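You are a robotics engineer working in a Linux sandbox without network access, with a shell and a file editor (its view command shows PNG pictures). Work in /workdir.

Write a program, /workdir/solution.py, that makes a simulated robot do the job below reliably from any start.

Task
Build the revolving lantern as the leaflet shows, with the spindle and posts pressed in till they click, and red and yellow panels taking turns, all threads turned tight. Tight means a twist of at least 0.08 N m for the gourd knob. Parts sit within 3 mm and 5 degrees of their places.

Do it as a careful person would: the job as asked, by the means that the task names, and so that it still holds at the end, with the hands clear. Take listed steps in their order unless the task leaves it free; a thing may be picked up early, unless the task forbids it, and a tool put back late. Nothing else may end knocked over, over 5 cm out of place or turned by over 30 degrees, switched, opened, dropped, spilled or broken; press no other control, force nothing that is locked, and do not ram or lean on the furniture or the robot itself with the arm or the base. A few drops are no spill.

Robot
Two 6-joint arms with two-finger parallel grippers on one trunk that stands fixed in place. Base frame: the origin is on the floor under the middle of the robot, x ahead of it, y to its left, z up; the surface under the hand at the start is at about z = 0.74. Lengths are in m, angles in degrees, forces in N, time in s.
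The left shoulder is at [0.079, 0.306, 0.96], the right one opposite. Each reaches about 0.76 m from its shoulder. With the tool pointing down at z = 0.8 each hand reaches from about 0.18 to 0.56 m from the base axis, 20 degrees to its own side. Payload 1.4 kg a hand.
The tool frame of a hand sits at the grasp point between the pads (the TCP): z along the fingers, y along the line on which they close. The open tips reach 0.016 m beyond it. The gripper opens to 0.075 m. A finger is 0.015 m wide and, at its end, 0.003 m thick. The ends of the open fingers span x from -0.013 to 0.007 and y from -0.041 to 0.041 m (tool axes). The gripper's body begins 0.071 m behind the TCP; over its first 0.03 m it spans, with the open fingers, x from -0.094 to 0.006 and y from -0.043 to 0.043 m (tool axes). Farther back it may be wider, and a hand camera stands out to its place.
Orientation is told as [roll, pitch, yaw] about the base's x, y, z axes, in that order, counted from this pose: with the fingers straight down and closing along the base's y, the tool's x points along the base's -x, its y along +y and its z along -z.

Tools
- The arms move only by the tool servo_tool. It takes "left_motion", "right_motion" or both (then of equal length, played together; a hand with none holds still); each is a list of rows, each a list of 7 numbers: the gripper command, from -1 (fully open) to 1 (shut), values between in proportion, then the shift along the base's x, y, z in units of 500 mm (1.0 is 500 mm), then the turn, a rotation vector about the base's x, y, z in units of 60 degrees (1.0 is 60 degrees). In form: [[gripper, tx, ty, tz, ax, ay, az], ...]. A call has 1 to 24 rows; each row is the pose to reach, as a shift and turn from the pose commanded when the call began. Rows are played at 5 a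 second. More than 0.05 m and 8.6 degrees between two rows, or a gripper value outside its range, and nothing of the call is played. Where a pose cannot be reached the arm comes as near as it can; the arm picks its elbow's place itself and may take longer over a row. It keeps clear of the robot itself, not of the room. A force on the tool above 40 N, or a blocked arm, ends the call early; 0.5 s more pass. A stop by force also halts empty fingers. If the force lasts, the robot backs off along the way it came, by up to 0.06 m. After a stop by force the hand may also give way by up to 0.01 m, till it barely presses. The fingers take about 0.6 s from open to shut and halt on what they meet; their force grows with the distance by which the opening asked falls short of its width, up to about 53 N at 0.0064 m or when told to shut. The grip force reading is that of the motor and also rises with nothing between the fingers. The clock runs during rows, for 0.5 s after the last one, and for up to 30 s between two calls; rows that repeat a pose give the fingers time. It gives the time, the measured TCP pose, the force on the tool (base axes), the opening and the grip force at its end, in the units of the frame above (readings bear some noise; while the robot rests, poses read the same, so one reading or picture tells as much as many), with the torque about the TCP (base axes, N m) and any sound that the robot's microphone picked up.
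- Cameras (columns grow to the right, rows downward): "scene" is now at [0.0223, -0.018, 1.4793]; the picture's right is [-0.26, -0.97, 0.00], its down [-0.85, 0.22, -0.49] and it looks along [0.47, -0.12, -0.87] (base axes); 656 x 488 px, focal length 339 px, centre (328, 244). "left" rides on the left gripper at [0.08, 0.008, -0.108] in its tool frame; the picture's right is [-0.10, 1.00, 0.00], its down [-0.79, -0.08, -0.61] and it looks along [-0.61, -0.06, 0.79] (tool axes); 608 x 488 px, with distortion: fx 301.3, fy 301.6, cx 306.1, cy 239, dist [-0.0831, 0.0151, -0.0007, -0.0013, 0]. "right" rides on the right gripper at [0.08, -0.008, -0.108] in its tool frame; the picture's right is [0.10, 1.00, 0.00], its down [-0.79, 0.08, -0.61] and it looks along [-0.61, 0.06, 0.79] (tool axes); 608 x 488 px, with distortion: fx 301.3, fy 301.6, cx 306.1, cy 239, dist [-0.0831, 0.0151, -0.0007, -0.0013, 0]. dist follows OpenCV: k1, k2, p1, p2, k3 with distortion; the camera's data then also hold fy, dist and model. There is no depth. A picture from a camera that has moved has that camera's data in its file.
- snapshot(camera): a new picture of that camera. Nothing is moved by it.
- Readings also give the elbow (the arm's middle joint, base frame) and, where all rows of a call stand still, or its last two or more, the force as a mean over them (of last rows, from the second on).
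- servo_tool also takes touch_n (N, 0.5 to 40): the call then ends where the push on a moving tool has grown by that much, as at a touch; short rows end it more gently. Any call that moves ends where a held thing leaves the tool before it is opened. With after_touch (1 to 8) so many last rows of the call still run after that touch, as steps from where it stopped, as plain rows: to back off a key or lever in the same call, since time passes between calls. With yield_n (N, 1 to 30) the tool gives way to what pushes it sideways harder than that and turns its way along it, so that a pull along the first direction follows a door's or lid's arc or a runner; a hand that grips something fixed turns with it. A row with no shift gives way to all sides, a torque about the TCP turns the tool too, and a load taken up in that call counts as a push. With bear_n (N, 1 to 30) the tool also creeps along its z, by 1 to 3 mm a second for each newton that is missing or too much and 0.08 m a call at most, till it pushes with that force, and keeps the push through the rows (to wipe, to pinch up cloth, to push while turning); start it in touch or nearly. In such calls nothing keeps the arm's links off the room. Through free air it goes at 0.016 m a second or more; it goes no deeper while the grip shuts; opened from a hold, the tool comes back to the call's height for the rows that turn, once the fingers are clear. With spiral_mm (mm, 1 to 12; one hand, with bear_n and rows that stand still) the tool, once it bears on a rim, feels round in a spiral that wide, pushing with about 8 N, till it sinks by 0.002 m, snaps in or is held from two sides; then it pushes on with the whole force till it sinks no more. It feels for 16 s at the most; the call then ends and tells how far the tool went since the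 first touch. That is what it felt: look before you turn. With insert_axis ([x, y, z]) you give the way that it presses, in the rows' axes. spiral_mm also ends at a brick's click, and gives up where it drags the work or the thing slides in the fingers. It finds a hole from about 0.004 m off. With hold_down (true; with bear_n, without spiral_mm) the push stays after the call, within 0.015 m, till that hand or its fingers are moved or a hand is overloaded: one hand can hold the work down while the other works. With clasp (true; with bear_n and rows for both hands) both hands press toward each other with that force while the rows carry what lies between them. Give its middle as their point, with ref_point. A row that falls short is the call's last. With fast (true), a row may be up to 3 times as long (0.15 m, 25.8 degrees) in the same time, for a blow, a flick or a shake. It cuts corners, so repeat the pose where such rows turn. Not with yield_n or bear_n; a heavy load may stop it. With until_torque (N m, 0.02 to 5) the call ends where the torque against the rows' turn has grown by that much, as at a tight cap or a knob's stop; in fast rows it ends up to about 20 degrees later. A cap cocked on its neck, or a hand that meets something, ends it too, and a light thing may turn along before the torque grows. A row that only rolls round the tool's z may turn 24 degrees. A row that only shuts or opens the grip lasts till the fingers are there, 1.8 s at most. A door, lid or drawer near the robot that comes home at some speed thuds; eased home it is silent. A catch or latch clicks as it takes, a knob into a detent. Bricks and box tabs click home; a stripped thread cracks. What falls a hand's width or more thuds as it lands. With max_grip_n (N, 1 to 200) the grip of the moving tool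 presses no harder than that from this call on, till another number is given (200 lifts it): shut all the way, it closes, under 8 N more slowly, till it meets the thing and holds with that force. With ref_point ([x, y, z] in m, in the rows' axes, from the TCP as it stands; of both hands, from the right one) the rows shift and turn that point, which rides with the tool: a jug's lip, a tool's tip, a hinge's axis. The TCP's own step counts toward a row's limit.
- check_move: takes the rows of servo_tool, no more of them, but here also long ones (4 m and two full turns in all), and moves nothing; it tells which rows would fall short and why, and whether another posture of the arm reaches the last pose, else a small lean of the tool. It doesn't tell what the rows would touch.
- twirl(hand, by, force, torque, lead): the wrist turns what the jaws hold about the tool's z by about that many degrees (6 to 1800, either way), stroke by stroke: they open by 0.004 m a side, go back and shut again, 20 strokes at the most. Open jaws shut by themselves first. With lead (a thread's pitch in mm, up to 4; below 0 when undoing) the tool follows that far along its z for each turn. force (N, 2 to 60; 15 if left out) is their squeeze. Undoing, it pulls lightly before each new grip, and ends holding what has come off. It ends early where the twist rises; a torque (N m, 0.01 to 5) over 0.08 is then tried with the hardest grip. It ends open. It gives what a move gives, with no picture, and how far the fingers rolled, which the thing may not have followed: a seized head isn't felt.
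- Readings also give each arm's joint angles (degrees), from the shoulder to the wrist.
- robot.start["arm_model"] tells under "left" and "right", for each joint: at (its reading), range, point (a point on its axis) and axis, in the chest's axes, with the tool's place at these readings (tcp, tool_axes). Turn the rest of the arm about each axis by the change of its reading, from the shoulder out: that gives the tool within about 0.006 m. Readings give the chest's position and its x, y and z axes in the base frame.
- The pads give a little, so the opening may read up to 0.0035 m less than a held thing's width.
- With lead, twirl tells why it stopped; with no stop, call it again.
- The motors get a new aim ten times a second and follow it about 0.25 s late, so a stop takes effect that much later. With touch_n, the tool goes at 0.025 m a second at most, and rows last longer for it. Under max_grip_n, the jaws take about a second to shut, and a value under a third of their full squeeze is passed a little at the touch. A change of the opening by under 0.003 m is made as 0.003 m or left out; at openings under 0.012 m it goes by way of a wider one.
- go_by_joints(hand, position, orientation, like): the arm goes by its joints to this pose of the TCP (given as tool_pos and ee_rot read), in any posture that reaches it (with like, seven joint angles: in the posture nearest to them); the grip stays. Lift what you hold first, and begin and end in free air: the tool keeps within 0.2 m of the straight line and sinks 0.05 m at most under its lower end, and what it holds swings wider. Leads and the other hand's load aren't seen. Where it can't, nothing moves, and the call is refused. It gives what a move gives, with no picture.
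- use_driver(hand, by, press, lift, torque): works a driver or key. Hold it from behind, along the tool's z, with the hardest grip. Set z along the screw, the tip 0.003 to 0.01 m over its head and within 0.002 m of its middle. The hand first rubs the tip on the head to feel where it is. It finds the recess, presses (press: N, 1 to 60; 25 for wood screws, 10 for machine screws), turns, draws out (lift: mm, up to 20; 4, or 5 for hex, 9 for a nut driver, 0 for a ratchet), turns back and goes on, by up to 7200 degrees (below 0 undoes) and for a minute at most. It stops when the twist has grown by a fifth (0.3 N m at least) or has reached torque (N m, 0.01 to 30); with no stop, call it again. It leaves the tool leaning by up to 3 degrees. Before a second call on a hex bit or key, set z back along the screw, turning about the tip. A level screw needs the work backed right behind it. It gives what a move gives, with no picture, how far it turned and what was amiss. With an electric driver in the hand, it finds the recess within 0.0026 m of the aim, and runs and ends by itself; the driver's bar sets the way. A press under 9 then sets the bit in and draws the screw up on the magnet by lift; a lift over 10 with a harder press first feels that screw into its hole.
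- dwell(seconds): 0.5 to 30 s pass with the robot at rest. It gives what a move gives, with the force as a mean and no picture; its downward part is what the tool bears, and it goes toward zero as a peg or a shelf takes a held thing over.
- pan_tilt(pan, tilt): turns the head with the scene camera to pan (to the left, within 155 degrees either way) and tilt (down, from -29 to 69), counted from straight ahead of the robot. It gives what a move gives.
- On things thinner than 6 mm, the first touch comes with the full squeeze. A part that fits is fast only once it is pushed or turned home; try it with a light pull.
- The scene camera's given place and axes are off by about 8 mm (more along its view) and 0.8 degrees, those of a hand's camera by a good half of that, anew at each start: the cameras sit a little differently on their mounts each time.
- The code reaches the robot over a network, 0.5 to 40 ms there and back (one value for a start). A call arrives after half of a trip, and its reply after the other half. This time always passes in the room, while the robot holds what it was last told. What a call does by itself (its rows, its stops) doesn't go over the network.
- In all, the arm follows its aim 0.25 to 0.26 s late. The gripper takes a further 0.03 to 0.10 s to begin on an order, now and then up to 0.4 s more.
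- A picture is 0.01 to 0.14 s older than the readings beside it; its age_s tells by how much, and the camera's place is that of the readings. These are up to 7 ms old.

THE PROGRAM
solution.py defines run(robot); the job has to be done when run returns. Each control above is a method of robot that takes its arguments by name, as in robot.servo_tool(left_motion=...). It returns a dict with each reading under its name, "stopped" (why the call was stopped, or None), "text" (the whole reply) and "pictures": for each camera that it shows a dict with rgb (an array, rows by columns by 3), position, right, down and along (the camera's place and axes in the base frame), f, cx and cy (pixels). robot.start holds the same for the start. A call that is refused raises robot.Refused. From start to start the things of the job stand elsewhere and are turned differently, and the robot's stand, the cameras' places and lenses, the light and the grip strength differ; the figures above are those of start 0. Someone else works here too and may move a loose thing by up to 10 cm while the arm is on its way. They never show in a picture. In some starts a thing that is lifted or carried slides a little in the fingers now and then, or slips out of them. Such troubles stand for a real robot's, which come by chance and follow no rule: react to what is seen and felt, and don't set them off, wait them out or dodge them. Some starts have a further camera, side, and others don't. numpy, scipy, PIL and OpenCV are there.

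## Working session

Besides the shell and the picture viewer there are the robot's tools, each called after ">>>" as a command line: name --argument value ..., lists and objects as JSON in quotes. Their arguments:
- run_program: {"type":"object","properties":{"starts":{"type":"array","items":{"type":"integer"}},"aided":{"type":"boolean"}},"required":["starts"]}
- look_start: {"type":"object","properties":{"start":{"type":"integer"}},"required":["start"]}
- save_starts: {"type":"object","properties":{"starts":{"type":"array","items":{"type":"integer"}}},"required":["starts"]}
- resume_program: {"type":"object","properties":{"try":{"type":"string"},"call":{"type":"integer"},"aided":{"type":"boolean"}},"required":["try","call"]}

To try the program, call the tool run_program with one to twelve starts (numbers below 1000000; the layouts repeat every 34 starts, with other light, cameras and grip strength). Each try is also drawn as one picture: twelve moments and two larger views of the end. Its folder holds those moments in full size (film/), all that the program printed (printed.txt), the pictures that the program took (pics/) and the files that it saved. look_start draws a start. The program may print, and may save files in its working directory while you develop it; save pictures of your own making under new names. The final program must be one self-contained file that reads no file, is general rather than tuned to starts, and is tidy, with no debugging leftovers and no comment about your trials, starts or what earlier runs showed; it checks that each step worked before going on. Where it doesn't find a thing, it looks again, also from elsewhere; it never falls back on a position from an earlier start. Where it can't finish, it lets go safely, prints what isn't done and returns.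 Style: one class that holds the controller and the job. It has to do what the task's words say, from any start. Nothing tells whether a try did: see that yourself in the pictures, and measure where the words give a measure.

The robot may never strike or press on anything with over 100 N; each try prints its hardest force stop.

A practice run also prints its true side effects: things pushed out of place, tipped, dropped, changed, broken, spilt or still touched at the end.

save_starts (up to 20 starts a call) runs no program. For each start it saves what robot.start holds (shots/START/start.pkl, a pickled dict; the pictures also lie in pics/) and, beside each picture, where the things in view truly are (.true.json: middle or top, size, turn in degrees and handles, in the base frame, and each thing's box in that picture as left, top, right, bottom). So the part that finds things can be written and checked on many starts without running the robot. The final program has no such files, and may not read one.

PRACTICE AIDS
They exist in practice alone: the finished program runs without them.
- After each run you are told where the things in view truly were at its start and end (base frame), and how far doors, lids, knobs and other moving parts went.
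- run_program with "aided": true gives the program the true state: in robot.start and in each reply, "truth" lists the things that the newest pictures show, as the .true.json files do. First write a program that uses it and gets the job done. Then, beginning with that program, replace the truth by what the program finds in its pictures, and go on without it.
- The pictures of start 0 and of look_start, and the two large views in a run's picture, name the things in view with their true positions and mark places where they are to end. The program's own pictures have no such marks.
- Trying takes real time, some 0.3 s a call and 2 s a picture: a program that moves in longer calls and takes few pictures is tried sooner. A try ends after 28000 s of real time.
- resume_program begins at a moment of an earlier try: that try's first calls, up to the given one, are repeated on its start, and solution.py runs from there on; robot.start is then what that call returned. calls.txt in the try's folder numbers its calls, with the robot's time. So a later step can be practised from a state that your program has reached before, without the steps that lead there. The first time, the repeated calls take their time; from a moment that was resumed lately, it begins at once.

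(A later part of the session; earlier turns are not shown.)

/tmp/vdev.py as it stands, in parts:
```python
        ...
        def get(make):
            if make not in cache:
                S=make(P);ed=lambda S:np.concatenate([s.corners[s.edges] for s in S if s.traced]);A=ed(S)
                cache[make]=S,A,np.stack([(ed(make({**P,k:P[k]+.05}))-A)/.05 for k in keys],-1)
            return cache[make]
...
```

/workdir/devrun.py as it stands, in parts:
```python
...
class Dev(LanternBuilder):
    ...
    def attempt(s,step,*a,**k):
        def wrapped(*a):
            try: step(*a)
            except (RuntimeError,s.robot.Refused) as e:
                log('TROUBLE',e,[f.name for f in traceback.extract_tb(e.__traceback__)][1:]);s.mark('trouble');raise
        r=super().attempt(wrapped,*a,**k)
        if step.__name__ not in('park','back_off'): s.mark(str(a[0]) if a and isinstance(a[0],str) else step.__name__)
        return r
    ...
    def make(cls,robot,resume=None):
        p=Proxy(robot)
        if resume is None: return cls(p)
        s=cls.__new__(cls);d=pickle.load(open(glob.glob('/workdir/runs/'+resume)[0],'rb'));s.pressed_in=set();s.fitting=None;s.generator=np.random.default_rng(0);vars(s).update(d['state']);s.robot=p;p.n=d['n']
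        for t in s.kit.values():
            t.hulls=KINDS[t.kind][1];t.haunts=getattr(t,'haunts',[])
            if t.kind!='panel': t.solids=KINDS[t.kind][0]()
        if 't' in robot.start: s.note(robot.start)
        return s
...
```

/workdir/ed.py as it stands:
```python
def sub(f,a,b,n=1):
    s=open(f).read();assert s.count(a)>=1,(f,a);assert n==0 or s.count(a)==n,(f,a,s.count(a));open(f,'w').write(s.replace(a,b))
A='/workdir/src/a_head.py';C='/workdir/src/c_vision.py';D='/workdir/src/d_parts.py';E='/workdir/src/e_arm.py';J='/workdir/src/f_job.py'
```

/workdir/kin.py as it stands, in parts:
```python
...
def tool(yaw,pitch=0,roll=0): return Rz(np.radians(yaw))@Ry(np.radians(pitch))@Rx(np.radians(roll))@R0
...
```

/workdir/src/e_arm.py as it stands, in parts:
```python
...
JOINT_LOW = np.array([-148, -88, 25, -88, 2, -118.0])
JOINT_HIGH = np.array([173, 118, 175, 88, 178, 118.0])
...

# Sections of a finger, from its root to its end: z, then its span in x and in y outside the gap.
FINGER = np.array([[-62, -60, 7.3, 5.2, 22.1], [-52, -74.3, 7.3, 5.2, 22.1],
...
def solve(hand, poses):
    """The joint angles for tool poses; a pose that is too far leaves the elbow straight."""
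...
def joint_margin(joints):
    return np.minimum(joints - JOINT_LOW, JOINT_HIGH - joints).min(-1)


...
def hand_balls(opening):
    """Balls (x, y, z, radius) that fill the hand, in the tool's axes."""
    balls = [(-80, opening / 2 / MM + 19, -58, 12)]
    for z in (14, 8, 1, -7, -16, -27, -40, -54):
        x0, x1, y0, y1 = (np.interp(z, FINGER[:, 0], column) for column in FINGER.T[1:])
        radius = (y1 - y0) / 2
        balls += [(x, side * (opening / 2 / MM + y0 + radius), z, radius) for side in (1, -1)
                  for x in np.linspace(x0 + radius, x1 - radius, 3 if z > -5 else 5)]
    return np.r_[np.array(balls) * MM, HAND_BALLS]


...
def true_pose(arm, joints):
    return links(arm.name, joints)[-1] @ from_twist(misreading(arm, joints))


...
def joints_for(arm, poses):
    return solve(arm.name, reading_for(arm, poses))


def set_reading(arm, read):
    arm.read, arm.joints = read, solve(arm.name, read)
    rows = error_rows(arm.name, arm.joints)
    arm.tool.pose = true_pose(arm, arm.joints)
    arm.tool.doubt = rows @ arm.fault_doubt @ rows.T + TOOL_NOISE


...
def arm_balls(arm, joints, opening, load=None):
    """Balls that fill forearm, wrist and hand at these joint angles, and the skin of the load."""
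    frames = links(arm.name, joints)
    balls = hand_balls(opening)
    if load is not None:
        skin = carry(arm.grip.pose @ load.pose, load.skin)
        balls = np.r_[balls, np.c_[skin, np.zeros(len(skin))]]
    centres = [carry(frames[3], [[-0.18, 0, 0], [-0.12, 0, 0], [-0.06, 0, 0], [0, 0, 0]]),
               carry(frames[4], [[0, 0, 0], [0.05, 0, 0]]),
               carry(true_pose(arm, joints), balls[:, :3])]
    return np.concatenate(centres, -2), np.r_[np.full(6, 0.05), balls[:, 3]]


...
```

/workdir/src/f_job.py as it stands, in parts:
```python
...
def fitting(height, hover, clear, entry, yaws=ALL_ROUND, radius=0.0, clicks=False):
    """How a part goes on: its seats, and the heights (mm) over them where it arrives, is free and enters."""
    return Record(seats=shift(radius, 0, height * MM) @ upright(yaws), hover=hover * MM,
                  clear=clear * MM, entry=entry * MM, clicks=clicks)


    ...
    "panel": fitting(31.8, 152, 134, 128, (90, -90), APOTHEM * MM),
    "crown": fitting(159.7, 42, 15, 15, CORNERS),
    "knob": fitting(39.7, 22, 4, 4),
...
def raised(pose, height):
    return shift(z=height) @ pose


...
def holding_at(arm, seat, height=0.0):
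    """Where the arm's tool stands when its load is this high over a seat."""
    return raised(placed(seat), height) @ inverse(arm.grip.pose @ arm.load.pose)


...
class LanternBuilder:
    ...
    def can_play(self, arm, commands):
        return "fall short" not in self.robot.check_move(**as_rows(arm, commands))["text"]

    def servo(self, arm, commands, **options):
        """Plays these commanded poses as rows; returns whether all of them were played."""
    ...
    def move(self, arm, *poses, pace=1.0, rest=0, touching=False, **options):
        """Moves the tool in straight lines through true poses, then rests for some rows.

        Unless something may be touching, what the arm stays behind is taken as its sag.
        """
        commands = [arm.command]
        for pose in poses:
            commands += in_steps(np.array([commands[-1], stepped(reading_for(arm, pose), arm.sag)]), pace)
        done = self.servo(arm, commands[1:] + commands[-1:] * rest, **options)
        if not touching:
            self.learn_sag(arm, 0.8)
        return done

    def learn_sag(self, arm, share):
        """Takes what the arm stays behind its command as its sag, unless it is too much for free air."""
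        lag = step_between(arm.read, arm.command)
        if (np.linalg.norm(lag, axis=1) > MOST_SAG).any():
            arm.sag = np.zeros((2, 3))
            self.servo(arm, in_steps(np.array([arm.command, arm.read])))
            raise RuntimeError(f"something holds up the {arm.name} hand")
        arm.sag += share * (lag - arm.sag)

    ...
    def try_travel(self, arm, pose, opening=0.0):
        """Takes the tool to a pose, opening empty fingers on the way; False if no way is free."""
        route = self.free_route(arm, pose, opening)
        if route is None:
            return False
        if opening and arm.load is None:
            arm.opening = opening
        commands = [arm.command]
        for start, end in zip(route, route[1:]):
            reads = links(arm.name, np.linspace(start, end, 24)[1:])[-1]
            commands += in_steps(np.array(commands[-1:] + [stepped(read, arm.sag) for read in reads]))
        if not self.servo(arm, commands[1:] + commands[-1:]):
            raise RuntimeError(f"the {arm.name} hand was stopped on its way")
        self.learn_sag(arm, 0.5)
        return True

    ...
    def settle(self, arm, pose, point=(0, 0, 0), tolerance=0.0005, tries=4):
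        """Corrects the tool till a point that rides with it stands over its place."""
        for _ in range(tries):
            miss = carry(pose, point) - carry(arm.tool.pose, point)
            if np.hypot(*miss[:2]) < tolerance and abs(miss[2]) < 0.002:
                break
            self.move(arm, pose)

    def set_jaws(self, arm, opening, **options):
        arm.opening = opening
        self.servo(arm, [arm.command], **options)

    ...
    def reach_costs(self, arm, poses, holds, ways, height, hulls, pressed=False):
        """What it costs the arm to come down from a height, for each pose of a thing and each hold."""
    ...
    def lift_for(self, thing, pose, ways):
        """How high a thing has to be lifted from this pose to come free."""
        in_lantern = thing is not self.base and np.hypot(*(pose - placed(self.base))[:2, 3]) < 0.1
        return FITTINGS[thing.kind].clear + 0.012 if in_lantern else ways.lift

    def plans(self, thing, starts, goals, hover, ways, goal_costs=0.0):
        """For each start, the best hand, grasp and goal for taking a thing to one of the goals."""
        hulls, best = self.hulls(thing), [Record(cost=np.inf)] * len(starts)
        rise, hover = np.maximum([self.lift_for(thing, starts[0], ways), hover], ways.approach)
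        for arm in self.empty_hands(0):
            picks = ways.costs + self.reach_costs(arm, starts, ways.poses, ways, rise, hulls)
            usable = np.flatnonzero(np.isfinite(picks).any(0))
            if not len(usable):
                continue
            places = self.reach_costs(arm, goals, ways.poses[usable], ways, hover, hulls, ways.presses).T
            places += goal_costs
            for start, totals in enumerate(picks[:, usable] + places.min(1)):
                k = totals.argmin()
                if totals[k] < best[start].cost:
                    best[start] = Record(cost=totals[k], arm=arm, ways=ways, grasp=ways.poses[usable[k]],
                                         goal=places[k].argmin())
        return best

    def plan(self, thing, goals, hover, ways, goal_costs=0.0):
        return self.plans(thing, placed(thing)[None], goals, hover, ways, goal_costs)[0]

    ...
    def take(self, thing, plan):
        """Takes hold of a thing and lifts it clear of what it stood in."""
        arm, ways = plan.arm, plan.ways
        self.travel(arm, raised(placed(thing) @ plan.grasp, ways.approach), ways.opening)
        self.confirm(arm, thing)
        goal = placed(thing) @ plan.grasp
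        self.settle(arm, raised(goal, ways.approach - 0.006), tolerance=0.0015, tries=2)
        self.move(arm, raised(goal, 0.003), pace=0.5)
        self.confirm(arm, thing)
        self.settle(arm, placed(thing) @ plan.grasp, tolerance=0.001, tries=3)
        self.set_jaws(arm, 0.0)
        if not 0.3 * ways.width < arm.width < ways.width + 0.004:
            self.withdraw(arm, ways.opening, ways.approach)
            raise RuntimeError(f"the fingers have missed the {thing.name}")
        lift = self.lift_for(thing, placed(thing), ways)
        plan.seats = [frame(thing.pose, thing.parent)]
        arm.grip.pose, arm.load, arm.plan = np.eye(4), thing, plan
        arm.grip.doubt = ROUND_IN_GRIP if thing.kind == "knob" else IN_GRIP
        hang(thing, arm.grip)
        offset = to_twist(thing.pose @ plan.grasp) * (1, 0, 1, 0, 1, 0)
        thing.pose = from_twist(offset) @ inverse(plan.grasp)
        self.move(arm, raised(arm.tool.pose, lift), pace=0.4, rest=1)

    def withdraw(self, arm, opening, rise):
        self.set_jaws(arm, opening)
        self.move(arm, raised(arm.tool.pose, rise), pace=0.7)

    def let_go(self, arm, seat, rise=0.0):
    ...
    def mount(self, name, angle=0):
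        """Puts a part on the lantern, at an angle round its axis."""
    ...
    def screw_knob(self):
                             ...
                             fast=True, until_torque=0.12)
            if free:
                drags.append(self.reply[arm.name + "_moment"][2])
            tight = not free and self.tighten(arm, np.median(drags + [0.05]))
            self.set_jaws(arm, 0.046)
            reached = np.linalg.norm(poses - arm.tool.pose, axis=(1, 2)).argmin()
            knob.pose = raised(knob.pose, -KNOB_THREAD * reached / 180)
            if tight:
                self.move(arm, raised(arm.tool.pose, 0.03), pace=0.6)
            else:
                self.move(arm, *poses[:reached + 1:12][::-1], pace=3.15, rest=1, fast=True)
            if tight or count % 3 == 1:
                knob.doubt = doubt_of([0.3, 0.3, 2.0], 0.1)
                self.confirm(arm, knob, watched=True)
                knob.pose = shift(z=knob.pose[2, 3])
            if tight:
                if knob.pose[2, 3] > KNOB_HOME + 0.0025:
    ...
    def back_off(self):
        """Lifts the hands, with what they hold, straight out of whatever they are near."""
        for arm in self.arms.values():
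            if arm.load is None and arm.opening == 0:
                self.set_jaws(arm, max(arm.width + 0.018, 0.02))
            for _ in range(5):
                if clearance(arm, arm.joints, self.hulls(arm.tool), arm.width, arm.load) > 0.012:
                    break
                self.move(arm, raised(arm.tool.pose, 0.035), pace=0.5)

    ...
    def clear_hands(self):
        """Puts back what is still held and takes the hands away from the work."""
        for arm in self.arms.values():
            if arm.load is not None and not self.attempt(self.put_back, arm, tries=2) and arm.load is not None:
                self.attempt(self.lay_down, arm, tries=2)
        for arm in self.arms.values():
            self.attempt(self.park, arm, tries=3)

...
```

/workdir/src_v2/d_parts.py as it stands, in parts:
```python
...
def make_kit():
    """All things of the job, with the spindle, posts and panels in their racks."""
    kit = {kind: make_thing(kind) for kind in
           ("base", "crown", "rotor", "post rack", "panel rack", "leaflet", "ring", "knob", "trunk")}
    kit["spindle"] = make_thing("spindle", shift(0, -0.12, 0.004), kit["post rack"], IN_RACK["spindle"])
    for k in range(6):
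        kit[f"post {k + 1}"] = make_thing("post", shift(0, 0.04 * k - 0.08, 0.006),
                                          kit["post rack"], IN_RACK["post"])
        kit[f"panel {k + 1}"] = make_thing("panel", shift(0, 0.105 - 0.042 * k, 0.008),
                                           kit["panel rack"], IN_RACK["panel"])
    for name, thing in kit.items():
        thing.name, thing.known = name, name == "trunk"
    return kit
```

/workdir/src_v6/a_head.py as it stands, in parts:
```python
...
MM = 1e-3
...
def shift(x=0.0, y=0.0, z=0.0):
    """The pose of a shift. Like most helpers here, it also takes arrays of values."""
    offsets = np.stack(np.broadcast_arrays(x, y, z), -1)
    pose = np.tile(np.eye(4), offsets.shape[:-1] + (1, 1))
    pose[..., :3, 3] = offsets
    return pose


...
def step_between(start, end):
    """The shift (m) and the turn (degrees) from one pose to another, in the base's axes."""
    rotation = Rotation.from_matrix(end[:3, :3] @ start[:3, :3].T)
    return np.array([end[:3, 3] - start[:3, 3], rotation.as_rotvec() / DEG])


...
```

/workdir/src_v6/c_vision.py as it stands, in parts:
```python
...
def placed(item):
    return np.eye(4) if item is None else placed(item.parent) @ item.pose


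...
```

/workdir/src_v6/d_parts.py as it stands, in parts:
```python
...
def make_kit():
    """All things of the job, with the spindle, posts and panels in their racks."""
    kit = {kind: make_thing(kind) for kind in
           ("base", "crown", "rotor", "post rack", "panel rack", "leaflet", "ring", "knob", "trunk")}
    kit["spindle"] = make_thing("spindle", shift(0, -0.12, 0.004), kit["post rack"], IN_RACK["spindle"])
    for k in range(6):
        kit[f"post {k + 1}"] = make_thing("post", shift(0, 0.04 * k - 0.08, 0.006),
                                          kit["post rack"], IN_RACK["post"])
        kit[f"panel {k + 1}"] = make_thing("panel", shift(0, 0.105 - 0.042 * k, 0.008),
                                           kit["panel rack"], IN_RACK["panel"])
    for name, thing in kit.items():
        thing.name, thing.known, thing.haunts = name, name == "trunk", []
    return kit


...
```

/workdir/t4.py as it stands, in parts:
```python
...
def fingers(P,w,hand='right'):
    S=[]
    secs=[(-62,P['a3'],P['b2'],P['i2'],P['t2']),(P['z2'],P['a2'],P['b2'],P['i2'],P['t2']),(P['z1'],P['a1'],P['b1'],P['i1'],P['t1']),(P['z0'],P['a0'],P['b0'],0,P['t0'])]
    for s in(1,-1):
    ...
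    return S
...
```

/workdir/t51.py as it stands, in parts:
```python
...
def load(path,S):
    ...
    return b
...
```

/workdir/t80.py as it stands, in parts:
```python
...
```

```bash
cd /workdir; cp -r src src_v7; cat > e90.py <<'E'
from ed import *
sub(E,'''    balls = [(-80, opening / 2 / MM + 19, -58, 12)]
''','''    balls = [(-80, opening / 2 / MM + 19, -58, 12)]
    balls += [(-85, side * (opening / 2 / MM + 14), -57, 11) for side in (1, -1)]
''')
sub(E,'''def set_reading(arm, read):''','''def in_reach(arm, pose):
    """The pose, leaned about the TCP as far as the limits of the joints ask."""
    for _ in range(8):
        able = true_pose(arm, joints_for(arm, pose).clip(JOINT_LOW + 2, JOINT_HIGH - 2))
        pose = shift(*(pose - able)[:3, 3]) @ able
    return pose


def set_reading(arm, read):''')
sub(E,'''np.c_[skin, np.zeros(len(skin))]]''','''np.c_[skin, np.full(len(skin), SWAY.get(load.kind, 0))]]''')
sub(E,'''# Sections of a finger,''','''# The further room that a wide load needs, as its rim sinks far when it tips in the fingers.
SWAY = {"crown": 15 * MM}

# Sections of a finger,''')
sub(J,'''"crown": fitting(159.7, 42,''','''"crown": fitting(159.7, 56,''')
sub(J,'''        done = self.servo(arm, commands[1:] + commands[-1:] * rest, **options)
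        if not touching:
            self.learn_sag(arm, 0.8)
        return done
''','''        if joint_margin(solve(arm.name, commands[-1])) < 1 and not self.can_play(arm, commands[-1:]):
            raise RuntimeError(f"the {arm.name} hand can't reach that far")
        done = self.servo(arm, commands[1:] + commands[-1:] * rest, **options)
        if not touching:
            self.arrive(arm, done, 0.8)
        return done

    def rise(self, arm, height, pace):
        self.move(arm, in_reach(arm, raised(arm.tool.pose, height)), pace=pace)
''')
sub(J,'''    def learn_sag(self, arm, share):
        """Takes what the arm stays behind its command as its sag, unless it is too much for free air."""
        lag = step_between(arm.read, arm.command)
''','''    def arrive(self, arm, done, share):
        """Checks a move through free air, and takes a share of what the arm stays behind as its sag."""
        if not done:
            raise RuntimeError(f"the {arm.name} hand was stopped on its way")
        lag = step_between(arm.read, arm.command)
''')
sub(J,'''        if not self.servo(arm, commands[1:] + commands[-1:]):
            raise RuntimeError(f"the {arm.name} hand was stopped on its way")
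        self.learn_sag(arm, 0.5)
''','''        self.arrive(arm, self.servo(arm, commands[1:] + commands[-1:]), 0.5)
''')
sub(J,'''        self.set_jaws(arm, opening)
        self.move(arm, raised(arm.tool.pose, rise), pace=0.7)
''','''        self.set_jaws(arm, opening)
        self.rise(arm, height, 0.7)
''')
sub(J,'def withdraw(self, arm, opening, rise):','def withdraw(self, arm, opening, height):')
sub(J,'''                self.move(arm, raised(arm.tool.pose, 0.035), pace=0.5)''','''                self.rise(arm, 0.035, 0.5)''')
sub(J,'''                self.move(arm, raised(arm.tool.pose, 0.03), pace=0.6)''','''                self.rise(arm, 0.03, 0.6)''')
sub(J,'''            picks = ways.costs + self.reach_costs(arm, starts, ways.poses, ways, rise, hulls)
''','''            picks = ways.costs + self.reach_costs(arm, starts, ways.poses, ways, rise, hulls)
            for grasp in thing.failed_grasps:
                picks += 5 * (np.linalg.norm(ways.poses - grasp, axis=(1, 2)) < 0.3)
''')
sub(J,'''        goal = placed(thing) @ plan.grasp
        self.settle(''','''        thing.failed_grasps.append(plan.grasp)
        goal = placed(thing) @ plan.grasp
        self.settle(''')
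sub(J,'''        lift = self.lift_for(thing, placed(thing), ways)
''','''        thing.failed_grasps.pop()
        lift = self.lift_for(thing, placed(thing), ways)
''')
sub(D,'''        thing.name, thing.known, thing.haunts = name, name == "trunk", []
''','''        thing.name, thing.known = name, name == "trunk"
        thing.haunts, thing.failed_grasps = [], []
''')
E
python3 e90.py; sed -i "s/t.haunts=getattr(t,'haunts',\[\])/t.haunts=getattr(t,'haunts',[]);t.failed_grasps=getattr(t,'failed_grasps',[])/" devrun.py; grep -n "learn_sag" *.py | head; cat dry.py | head -120; cat alldry.sh; python3 t80.py | grep -A3 "^tool"
```

```text
e90.py:23:            self.learn_sag(arm, 0.8)
e90.py:35:sub(J,'''    def learn_sag(self, arm, share):
e90.py:46:        self.learn_sag(arm, 0.5)
"""Offline dry run with ideal arms and eyes."""
from vdev import *
import vdev,traceback
LAY=pickle.load(open('/workdir/layouts.pkl','rb'))
class Refused(Exception): pass
class Fake:
    Refused=Refused
    def __init__(s,st): s.start=st;s.t=0;s.n=0;s.pose={h:read_pose(st,h) for h in SIDE};s.cmd=dict(s.pose);s.w={h:.075 for h in SIDE};s.turned=0;s.b=None;s.minroom=1
    def reply(s,**k):
        r=dict(stopped=None,t=s.t,**k)
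        for h in SIDE:
            r[h+'_tool_pos']=s.pose[h][:3,3];r[h+'_ee_rot']=Rotation.from_matrix((s.pose[h]@FINGERS_DOWN)[:3,:3]).as_euler('xyz',degrees=True)
            r[h+'_gripper_width']=s.w[h];r[h+'_moment']=[0,0,.4 if s.turned>2100 else .05]
        return r
    def check_move(s,**k):
        h='left' if 'left_motion' in k else 'right';rows=np.array(k[h+'_motion'])
        q=solve(h,np.array([stepped(s.cmd[h],np.array([r[1:4]*.5,r[4:]*60])) for r in rows]))
        return dict(text='fall short' if joint_margin(q).min()<0 or trunk_room(h,q,.02).min()<-.003 else 'ok')
    def servo_tool(s,**k):
        h='left' if 'left_motion' in k else 'right';rows=np.array(k[h+'_motion']);s.n+=1;s.t+=.2*len(rows)+.6;b=s.b;arm=b.arms[h];ex={}
        P=[s.cmd[h]]+[stepped(s.cmd[h],np.array([r[1:4]*.5,r[4:]*60])) for r in rows];f=3 if k.get('fast') else 1
        for p,q in zip(P,P[1:]):
            d=np.linalg.norm(step_between(p,q),axis=1)
            assert d[0]<=.05*f and d[1]<=8.6*f,d
        q=solve(h,np.array(P[1:]));err=apart(links(h,q)[-1],np.array(P[1:])).max()
        if err>.003 or joint_margin(q).min()<0: b.log('  unreachable',h,'%.3f %.1f'%(err,joint_margin(q).min()),[f.name for f in traceback.extract_stack()][-6:-1])
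        was=s.pose[h];s.cmd[h]=s.pose[h]=P[-1];o=(1-rows[-1,0])*.0375;stop=None
        if o<1e-6: o=(arm.plan.ways.width if arm.load else b.taking)-.001
        if abs(o-s.w[h])>.003 and len(rows)==1: s.t+=.5
        s.w[h]=o
        if arm.load is not None:
            tr=lambda p:true_pose(arm,solve(h,p));T=tr(P[-1]);L=T@arm.grip.pose@arm.load.pose
            low=carry(L,arm.load.skin)[:,2].min()-TABLE
            if low<0: s.pose[h]=raised(P[-1],-low)
            for seat in arm.plan.seats:
                H=holding_at(arm,seat);d=(T-H)[:3,3]
                if seat.parent is not None and d[2]<0 and apart(tr(P[0]),H)<.15 and (np.hypot(*d[:2])<.005 or apart(tr(was),H)<.001):
                    s.pose[h]=reading_for(arm,H)
                    if d[2]<-.008 and arm.plan.ways.presses: ex['heard']='snap'
        if 'until_torque' in k:
            s.turned+=abs(sum(step_between(p,q)[1][2] for p,q in zip(P,P[1:])))
            if s.turned>2100: stop='torque'
        r=s.reply(**ex);r['stopped']=stop;return r
class Dry(LanternBuilder):
    taking=.028;verbose=False
    def log(s,*a): s.lines.append(' '.join(map(str,a)))
    def hand_view(s,arm): return None
    def scene_view(s): return 'scene'
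    def sort_panels(s,view):
        for k,c in enumerate('rryyry'): s.kit['panel %d'%(k+1)].solids[1].colour='red' if c=='r' else 'yellow';s.redness['panel %d'%(k+1)]=(c=='r')*100-k
    def look(s,arm,*a,**k):
        s.robot.t+=.5
        for t in s.kit.values(): t.seen=.8
        if s.kit['knob'].parent is s.kit['crown'] and s.robot.turned>2100: s.kit['knob'].pose=shift(z=KNOB_HOME)
        return 'view'
    def confirm(s,arm,thing,watched=False): s.look(arm)
    def find(s,view,thing,near=None):
        if not thing.known: thing.pose=s.lay[thing.name][0].copy();thing.known=True;thing.doubt=on_table(thing)
        return True
    def survey(s):
        for arm in s.arms.values(): s.park(arm)
        for n in s.lay: s.find(None,s.kit[n])
        s.sort_panels(None)
        for arm in s.arms.values():
            if s.inspect(s.base.pose[None,:3,3],arm=arm) is None: s.log('no view',arm.name)
    def take(s,thing,plan):
        s.taking=plan.ways.width;s.log('take',thing.name,plan.arm.name,'%.1f'%plan.cost,'t%.0f'%s.robot.t);s.costs.append((thing.name,plan.arm.name[0],plan.cost));super().take(thing,plan)
    def watch(s,arm,poses,target):
        super().watch(arm,poses,target);r=not is_parked(s.other(arm))
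        if not r and apart(arm.tool.pose,poses[-2])<.03: s.log('  no watcher for',arm.load.name)
        return r
    def attempt(s,step,*a,**k):
        def w(*a):
            try: step(*a)
            except RuntimeError as e: s.log('  TROUBLE',a,e,[f.name for f in traceback.extract_tb(e.__traceback__)][2:]);raise
        return super().attempt(w,*a,**{**k,'tries':min(k.get('tries',2),2)})
def make(S,lay=None):
    st=pickle.load(open('/workdir/shots/%d/start.pkl'%S,'rb'));r=Fake(st);b=Dry(r);r.b=b;b.lay=lay or LAY[S%34];b.lines=[];b.costs=[]
    if os.environ.get('F'):
        for k,a in enumerate(b.arms.values()): a.faults=np.random.default_rng([S,k,int(os.environ['F'])]).normal(size=72)*.8;set_reading(a,a.read)
    return b
if __name__=='__main__':
    import io,contextlib
    for S in eval(sys.argv[1]):
        b=make(S);t0=time.time();o=io.StringIO()
        with contextlib.redirect_stdout(o): b.build()
        print(S,o.getvalue().split('\n')[-2][:70],'sim %.0f cpu %.0f calls %d'%(b.robot.t,time.time()-t0,b.robot.n),'base',tw(b.base.pose)[[0,1,5]].round(),
              ' '.join('%s%s:%s%.0f'%(n[:2],n[-1] if ' ' in n else '',h,c) for n,h,c in b.costs if c>4 or n in('base','knob','ring')),flush=True)
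        for l in dict.fromkeys(b.lines):
            if l.startswith(('  ','no')) or len(sys.argv)>2: print('   ',l[:190])
export OMP_NUM_THREADS=1
python3 dry.py "range(0,17)" > d0.txt 2>&1 & python3 dry.py "range(17,34)" > d1.txt 2>&1; wait; cat d0.txt d1.txt | sed 's/The lantern is built/OK/; s/the job has stopped before//' | cut -c1-170
tool [ 384.1 -528.2  773.9  -16.9   33.8   51.4] clear 1.4072536018307127
[-85.  -37.8 -57.   11. ] 1.4072536018305948
[-80. -31. -85.  16.] 13.51477708788847
[-63.  -37.5 -54.    8.5] 19.292471345314617
--
tool [ 386.3 -528.9  777.3  -17.    33.    51.5] clear 1.2656515553758039
[-85.  -37.8 -57.   11. ] 1.2656515553755403
[-80. -31. -85.  16.] 17.60204075343772
[-63.  -37.5 -54.    8.5] 19.962343854825733
```

```bash
cd /workdir; sed -i 's|(-85, side \* (opening / 2 / MM + 14), -57, 11)|(-86, side * (opening / 2 / MM + 15), -57, 11)|' src/e_arm.py; python3 t80.py | grep "^tool"; time (F=1 bash alldry.sh)
```

```text
tool [ 384.1 -528.2  773.9  -16.9   33.8   51.4] clear 0.039790212237255165
tool [ 386.3 -528.9  777.3  -17.    33.    51.5] clear -0.11955039892677134
0 OK. sim 593 cpu 14 calls 339 base [310. -60. -16.] ba:r1 ri:r8 pa1:r5 pa3:r5 kn:r4 kn:r2
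1 OK. sim 619 cpu 29 calls 354 base [320. -50. -16.] kn:r5 kn:r3 ba:r0 ri:r8 pa2:r4 pa3:r4 kn:r2
2 OK. sim 640 cpu 17 calls 368 base [320. -50.  44.] kn:r6 kn:r4 ba:r0 ri:r8 pa2:r5 pa6:r6 kn:r2
3 OK. sim 573 cpu 17 calls 324 base [305. -63. -14.] ri:r8 pa5:r4 pa4:r4 kn:r4 kn:r2
4 OK. sim 595 cpu 16 calls 339 base [320. -50. -16.] ba:r0 ri:r8 pa2:r4 pa3:r5 kn:r4 kn:r2
5 OK. sim 615 cpu 18 calls 352 base [320. -50. -16.] ba:r0 ri:r7 pa2:r4 kn:r5 kn:r3 kn:r2
6 OK. sim 609 cpu 14 calls 356 base [330. -60. -18.] ba:r1 ri:r8 pa2:r5 pa3:r5 kn:r5 kn:r3 kn:r2
7 OK. sim 605 cpu 12 calls 352 base [320. -50. -16.] ba:r0 ri:r7 kn:r5 kn:r3 kn:r2
8 OK. sim 619 cpu 15 calls 364 base [320. -50. -16.] ba:r0 ri:r8 pa1:r5 pa3:r6 kn:r5 kn:r4 kn:r2
9 OK. sim 594 cpu 20 calls 341 base [320. -70. -18.] ba:r1 ri:r7 pa1:r5 pa3:r5 kn:r6 kn:r2
10 OK. sim 604 cpu 20 calls 351 base [320. -50.  44.] ba:r1 ri:r7 pa5:r4 pa4:r4 kn:r6 kn:r3 kn:r2
11 OK. sim 617 cpu 23 calls 352 base [320. -50. -16.] ba:r0 ri:r8 pa5:r4 kn:r5 kn:r3 kn:r2
12 OK. sim 600 cpu 32 calls 339 base [340. -90. -23.] ba:r6 ri:r7 kn:r4 kn:r2
13 OK. sim 607 cpu 24 calls 349 base [320. -50. -16.] ba:r0 ri:r8 pa5:r5 pa4:r5 kn:r3 kn:r2
14 OK. sim 617 cpu 18 calls 353 base [320. -50. -16.] ba:r0 ri:r7 ri:r7 pa3:r4 kn:r3 kn:r2
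15 OK. sim 592 cpu 16 calls 339 base [320. -60. -17.] ba:r1 ri:r8 kn:r3 kn:r2
16 OK. sim 609 cpu 21 calls 352 base [320. -50. -16.] ba:r0 ri:r7 kn:r6 kn:r3 kn:r2
17 OK. sim 616 cpu 14 calls 354 base [320. -50.  44.] ba:r0 ri:r9 pa3:r4 kn:r5 kn:r3 kn:r2
18 OK. sim 595 cpu 22 calls 351 base [320. -40. -15.] ba:r0 ri:r7 pa2:r4 pa3:r4 kn:r5 kn:r3 kn:r2
19 OK. sim 588 cpu 19 calls 340 base [ 310. -100.  -21.] ba:r7 ri:r7 pa3:r4 kn:r4 kn:r2
20 OK. sim 626 cpu 17 calls 358 base [320. -50. -16.] kn:r6 kn:r3 ba:r0 ri:r8 pa1:r4 pa3:r5 kn:r2
21 OK. sim 642 cpu 17 calls 367 base [320. -50. -16.] kn:r5 kn:r3 ba:l0 ri:r8 ri:r7 pa5:r4 pa6:r5 kn:r2
22 OK. sim 582 cpu 19 calls 337 base [320. -50. -16.] ba:r0 ri:r7 pa4:r4 kn:r3 kn:r2
23 OK. sim 622 cpu 18 calls 354 base [320. -50. -16.] ba:r0 ri:r8 ri:r7 pa3:r4 kn:r3 kn:r2
24 OK. sim 631 cpu 15 calls 361 base [320. -50. -16.] ba:r0 ri:r13 ri:r8 pa1:r6 pa4:r5 kn:r3 kn:r2
25 OK. sim 616 cpu 17 calls 362 base [310. -50. -15.] ba:r0 ri:r8 pa2:r6 pa6:r6 kn:r6 kn:r3 kn:r2
26 OK. sim 635 cpu 17 calls 366 base [320. -50. -16.] ba:r0 ri:r7 ri:r7 pa5:r4 pa4:r4 kn:r5 kn:r3 kn:r2
27 OK. sim 620 cpu 21 calls 353 base [320. -50. -16.] ba:r0 ri:r7 pa4:r4 kn:r7 kn:r3 kn:r2
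28 OK. sim 611 cpu 36 calls 352 base [320. -50. -16.] ba:r0 ri:r7 kn:r5 kn:r3 kn:r2
29 OK. sim 619 cpu 17 calls 353 base [320. -50. -16.] ba:r0 ri:r8 pa2:r5 kn:r5 kn:r3 kn:r2
30 OK. sim 632 cpu 17 calls 354 base [320. -50.  44.] ba:l0 ri:r12 ri:r7 pa5:r4 kn:r4 kn:r2
31 OK. sim 604 cpu 15 calls 351 base [320. -50. -16.] ba:r0 ri:r8 pa2:r4 pa3:r4 kn:r5 kn:r3 kn:r2
32 OK. sim 614 cpu 19 calls 354 base [320. -50.  44.] kn:r6 kn:r3 ba:l0 ri:r8 pa1:r4 pa3:r5 kn:r2
33 OK. sim 586 cpu 20 calls 338 base [320. -50.  44.] ba:r0 ri:r7 kn:r4 kn:r2
real	5m27.567s
user	8m9.561s
sys	0m9.043s
```

```bash
cd /workdir; cat > solution.py <<'E'
exec(open('/workdir/devrun.py').read())
@guarded
def run(robot):
    if abs(robot.start['left_tool_pos'][2]-.9794)<.003 if 'left_tool_pos' in robot.start else True:
        b=Dev.make(robot,'032_start382/post_478.pkl');arm=b.arms['left'];first=[1]
        def step(name):
            if first:
                first.pop();b.move(arm,holding_at(arm,arm.plan.seats[1],.023),pace=.5)
            b.mount(name)
        print(b.attempt(step,'crown'))
    else: b=Dev.make(robot,'032_start374/mark_crown_479.pkl')
    print(b.attempt(b.screw_knob));b.clear_hands()
E
grep "^47[5-9] " runs/032_start382/calls.txt
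```

```text
475 497.9 s servo_tool
476 501.9 s servo_tool
477 501.9 s snapshot
478 501.9 s snapshot
479 505.0 s servo_tool
```

>>> resume_program --try "032_start382" --call 476

```text
start 382: the program ran to its end; ended at 737 s after 176 calls; force stops 0; side effects: none; picture: runs/033_start382/film.png
truly, at the start (base frame, m): lantern base middle [0.36, -0.05, 0.756], turned -90.0 degrees; candle ring middle [0.259, -0.486, 0.756], turned -79.0 degrees; paper rotor middle [0.322, -0.267, 0.778], turned 71.0 degrees; red lantern panel middle [0.46, -0.222, 0.81], turned 0.0 degrees; yellow lantern panel middle [0.46, -0.306, 0.81], turned 0.0 degrees; red lantern panel middle [0.46, -0.26, 0.81], turned 0.0 degrees; yellow lantern panel middle [0.46, -0.348, 0.81], turned 0.0 degrees; red lantern panel middle [0.46, -0.386, 0.81], turned 0.0 degrees; yellow lantern panel middle [0.46, -0.428, 0.81], turned 0.0 degrees; lantern crown middle [0.263, 0.235, 0.762], turned -87.0 degrees; lantern spindle middle [0.465, 0.11, 0.806], turned -90.0 degrees; grooved post middle [0.465, 0.35, 0.824], turned -90.0 degrees; grooved post middle [0.465, 0.31, 0.824], turned -90.0 degrees; grooved post middle [0.465, 0.27, 0.824], turned -90.0 degrees; grooved post middle [0.465, 0.23, 0.824], turned -90.0 degrees; grooved post middle [0.465, 0.19, 0.824], turned -90.0 degrees
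truly, at the end (base frame, m): lantern base middle [0.318, -0.058, 0.756], turned -77.0 degrees; paper rotor middle [0.318, -0.057, 0.857], turned 102.0 degrees; red lantern panel middle [0.266, 0.0, 0.835], turned 43.0 degrees; yellow lantern panel middle [0.342, 0.017, 0.835], turned -17.0 degrees; red lantern panel middle [0.296, -0.132, 0.835], turned -17.0 degrees; yellow lantern panel middle [0.372, -0.114, 0.835], turned 43.0 degrees; red lantern panel middle [0.394, -0.04, 0.835], turned 103.0 degrees; yellow lantern panel middle [0.242, -0.075, 0.835], turned 103.0 degrees; lantern crown middle [0.318, -0.058, 0.923], turned -78.0 degrees; lantern spindle middle [0.318, -0.058, 0.822], turned -152.0 degrees; grooved post middle [0.298, 0.03, 0.837], turned -137.0 degrees; grooved post middle [0.384, 0.004, 0.837], turned -77.0 degrees; grooved post middle [0.232, -0.031, 0.837], turned -138.0 degrees; grooved post middle [0.404, -0.084, 0.837], turned -78.0 degrees; grooved post middle [0.253, -0.119, 0.837], turned -77.0 degrees; grooved post middle [0.339, -0.145, 0.837], turned 162.0 degrees
Trouble: the left hand can't reach that far.
True
Trouble: the knob has slipped out of the fingers.
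Trouble: the knob is not where it was.
True
```

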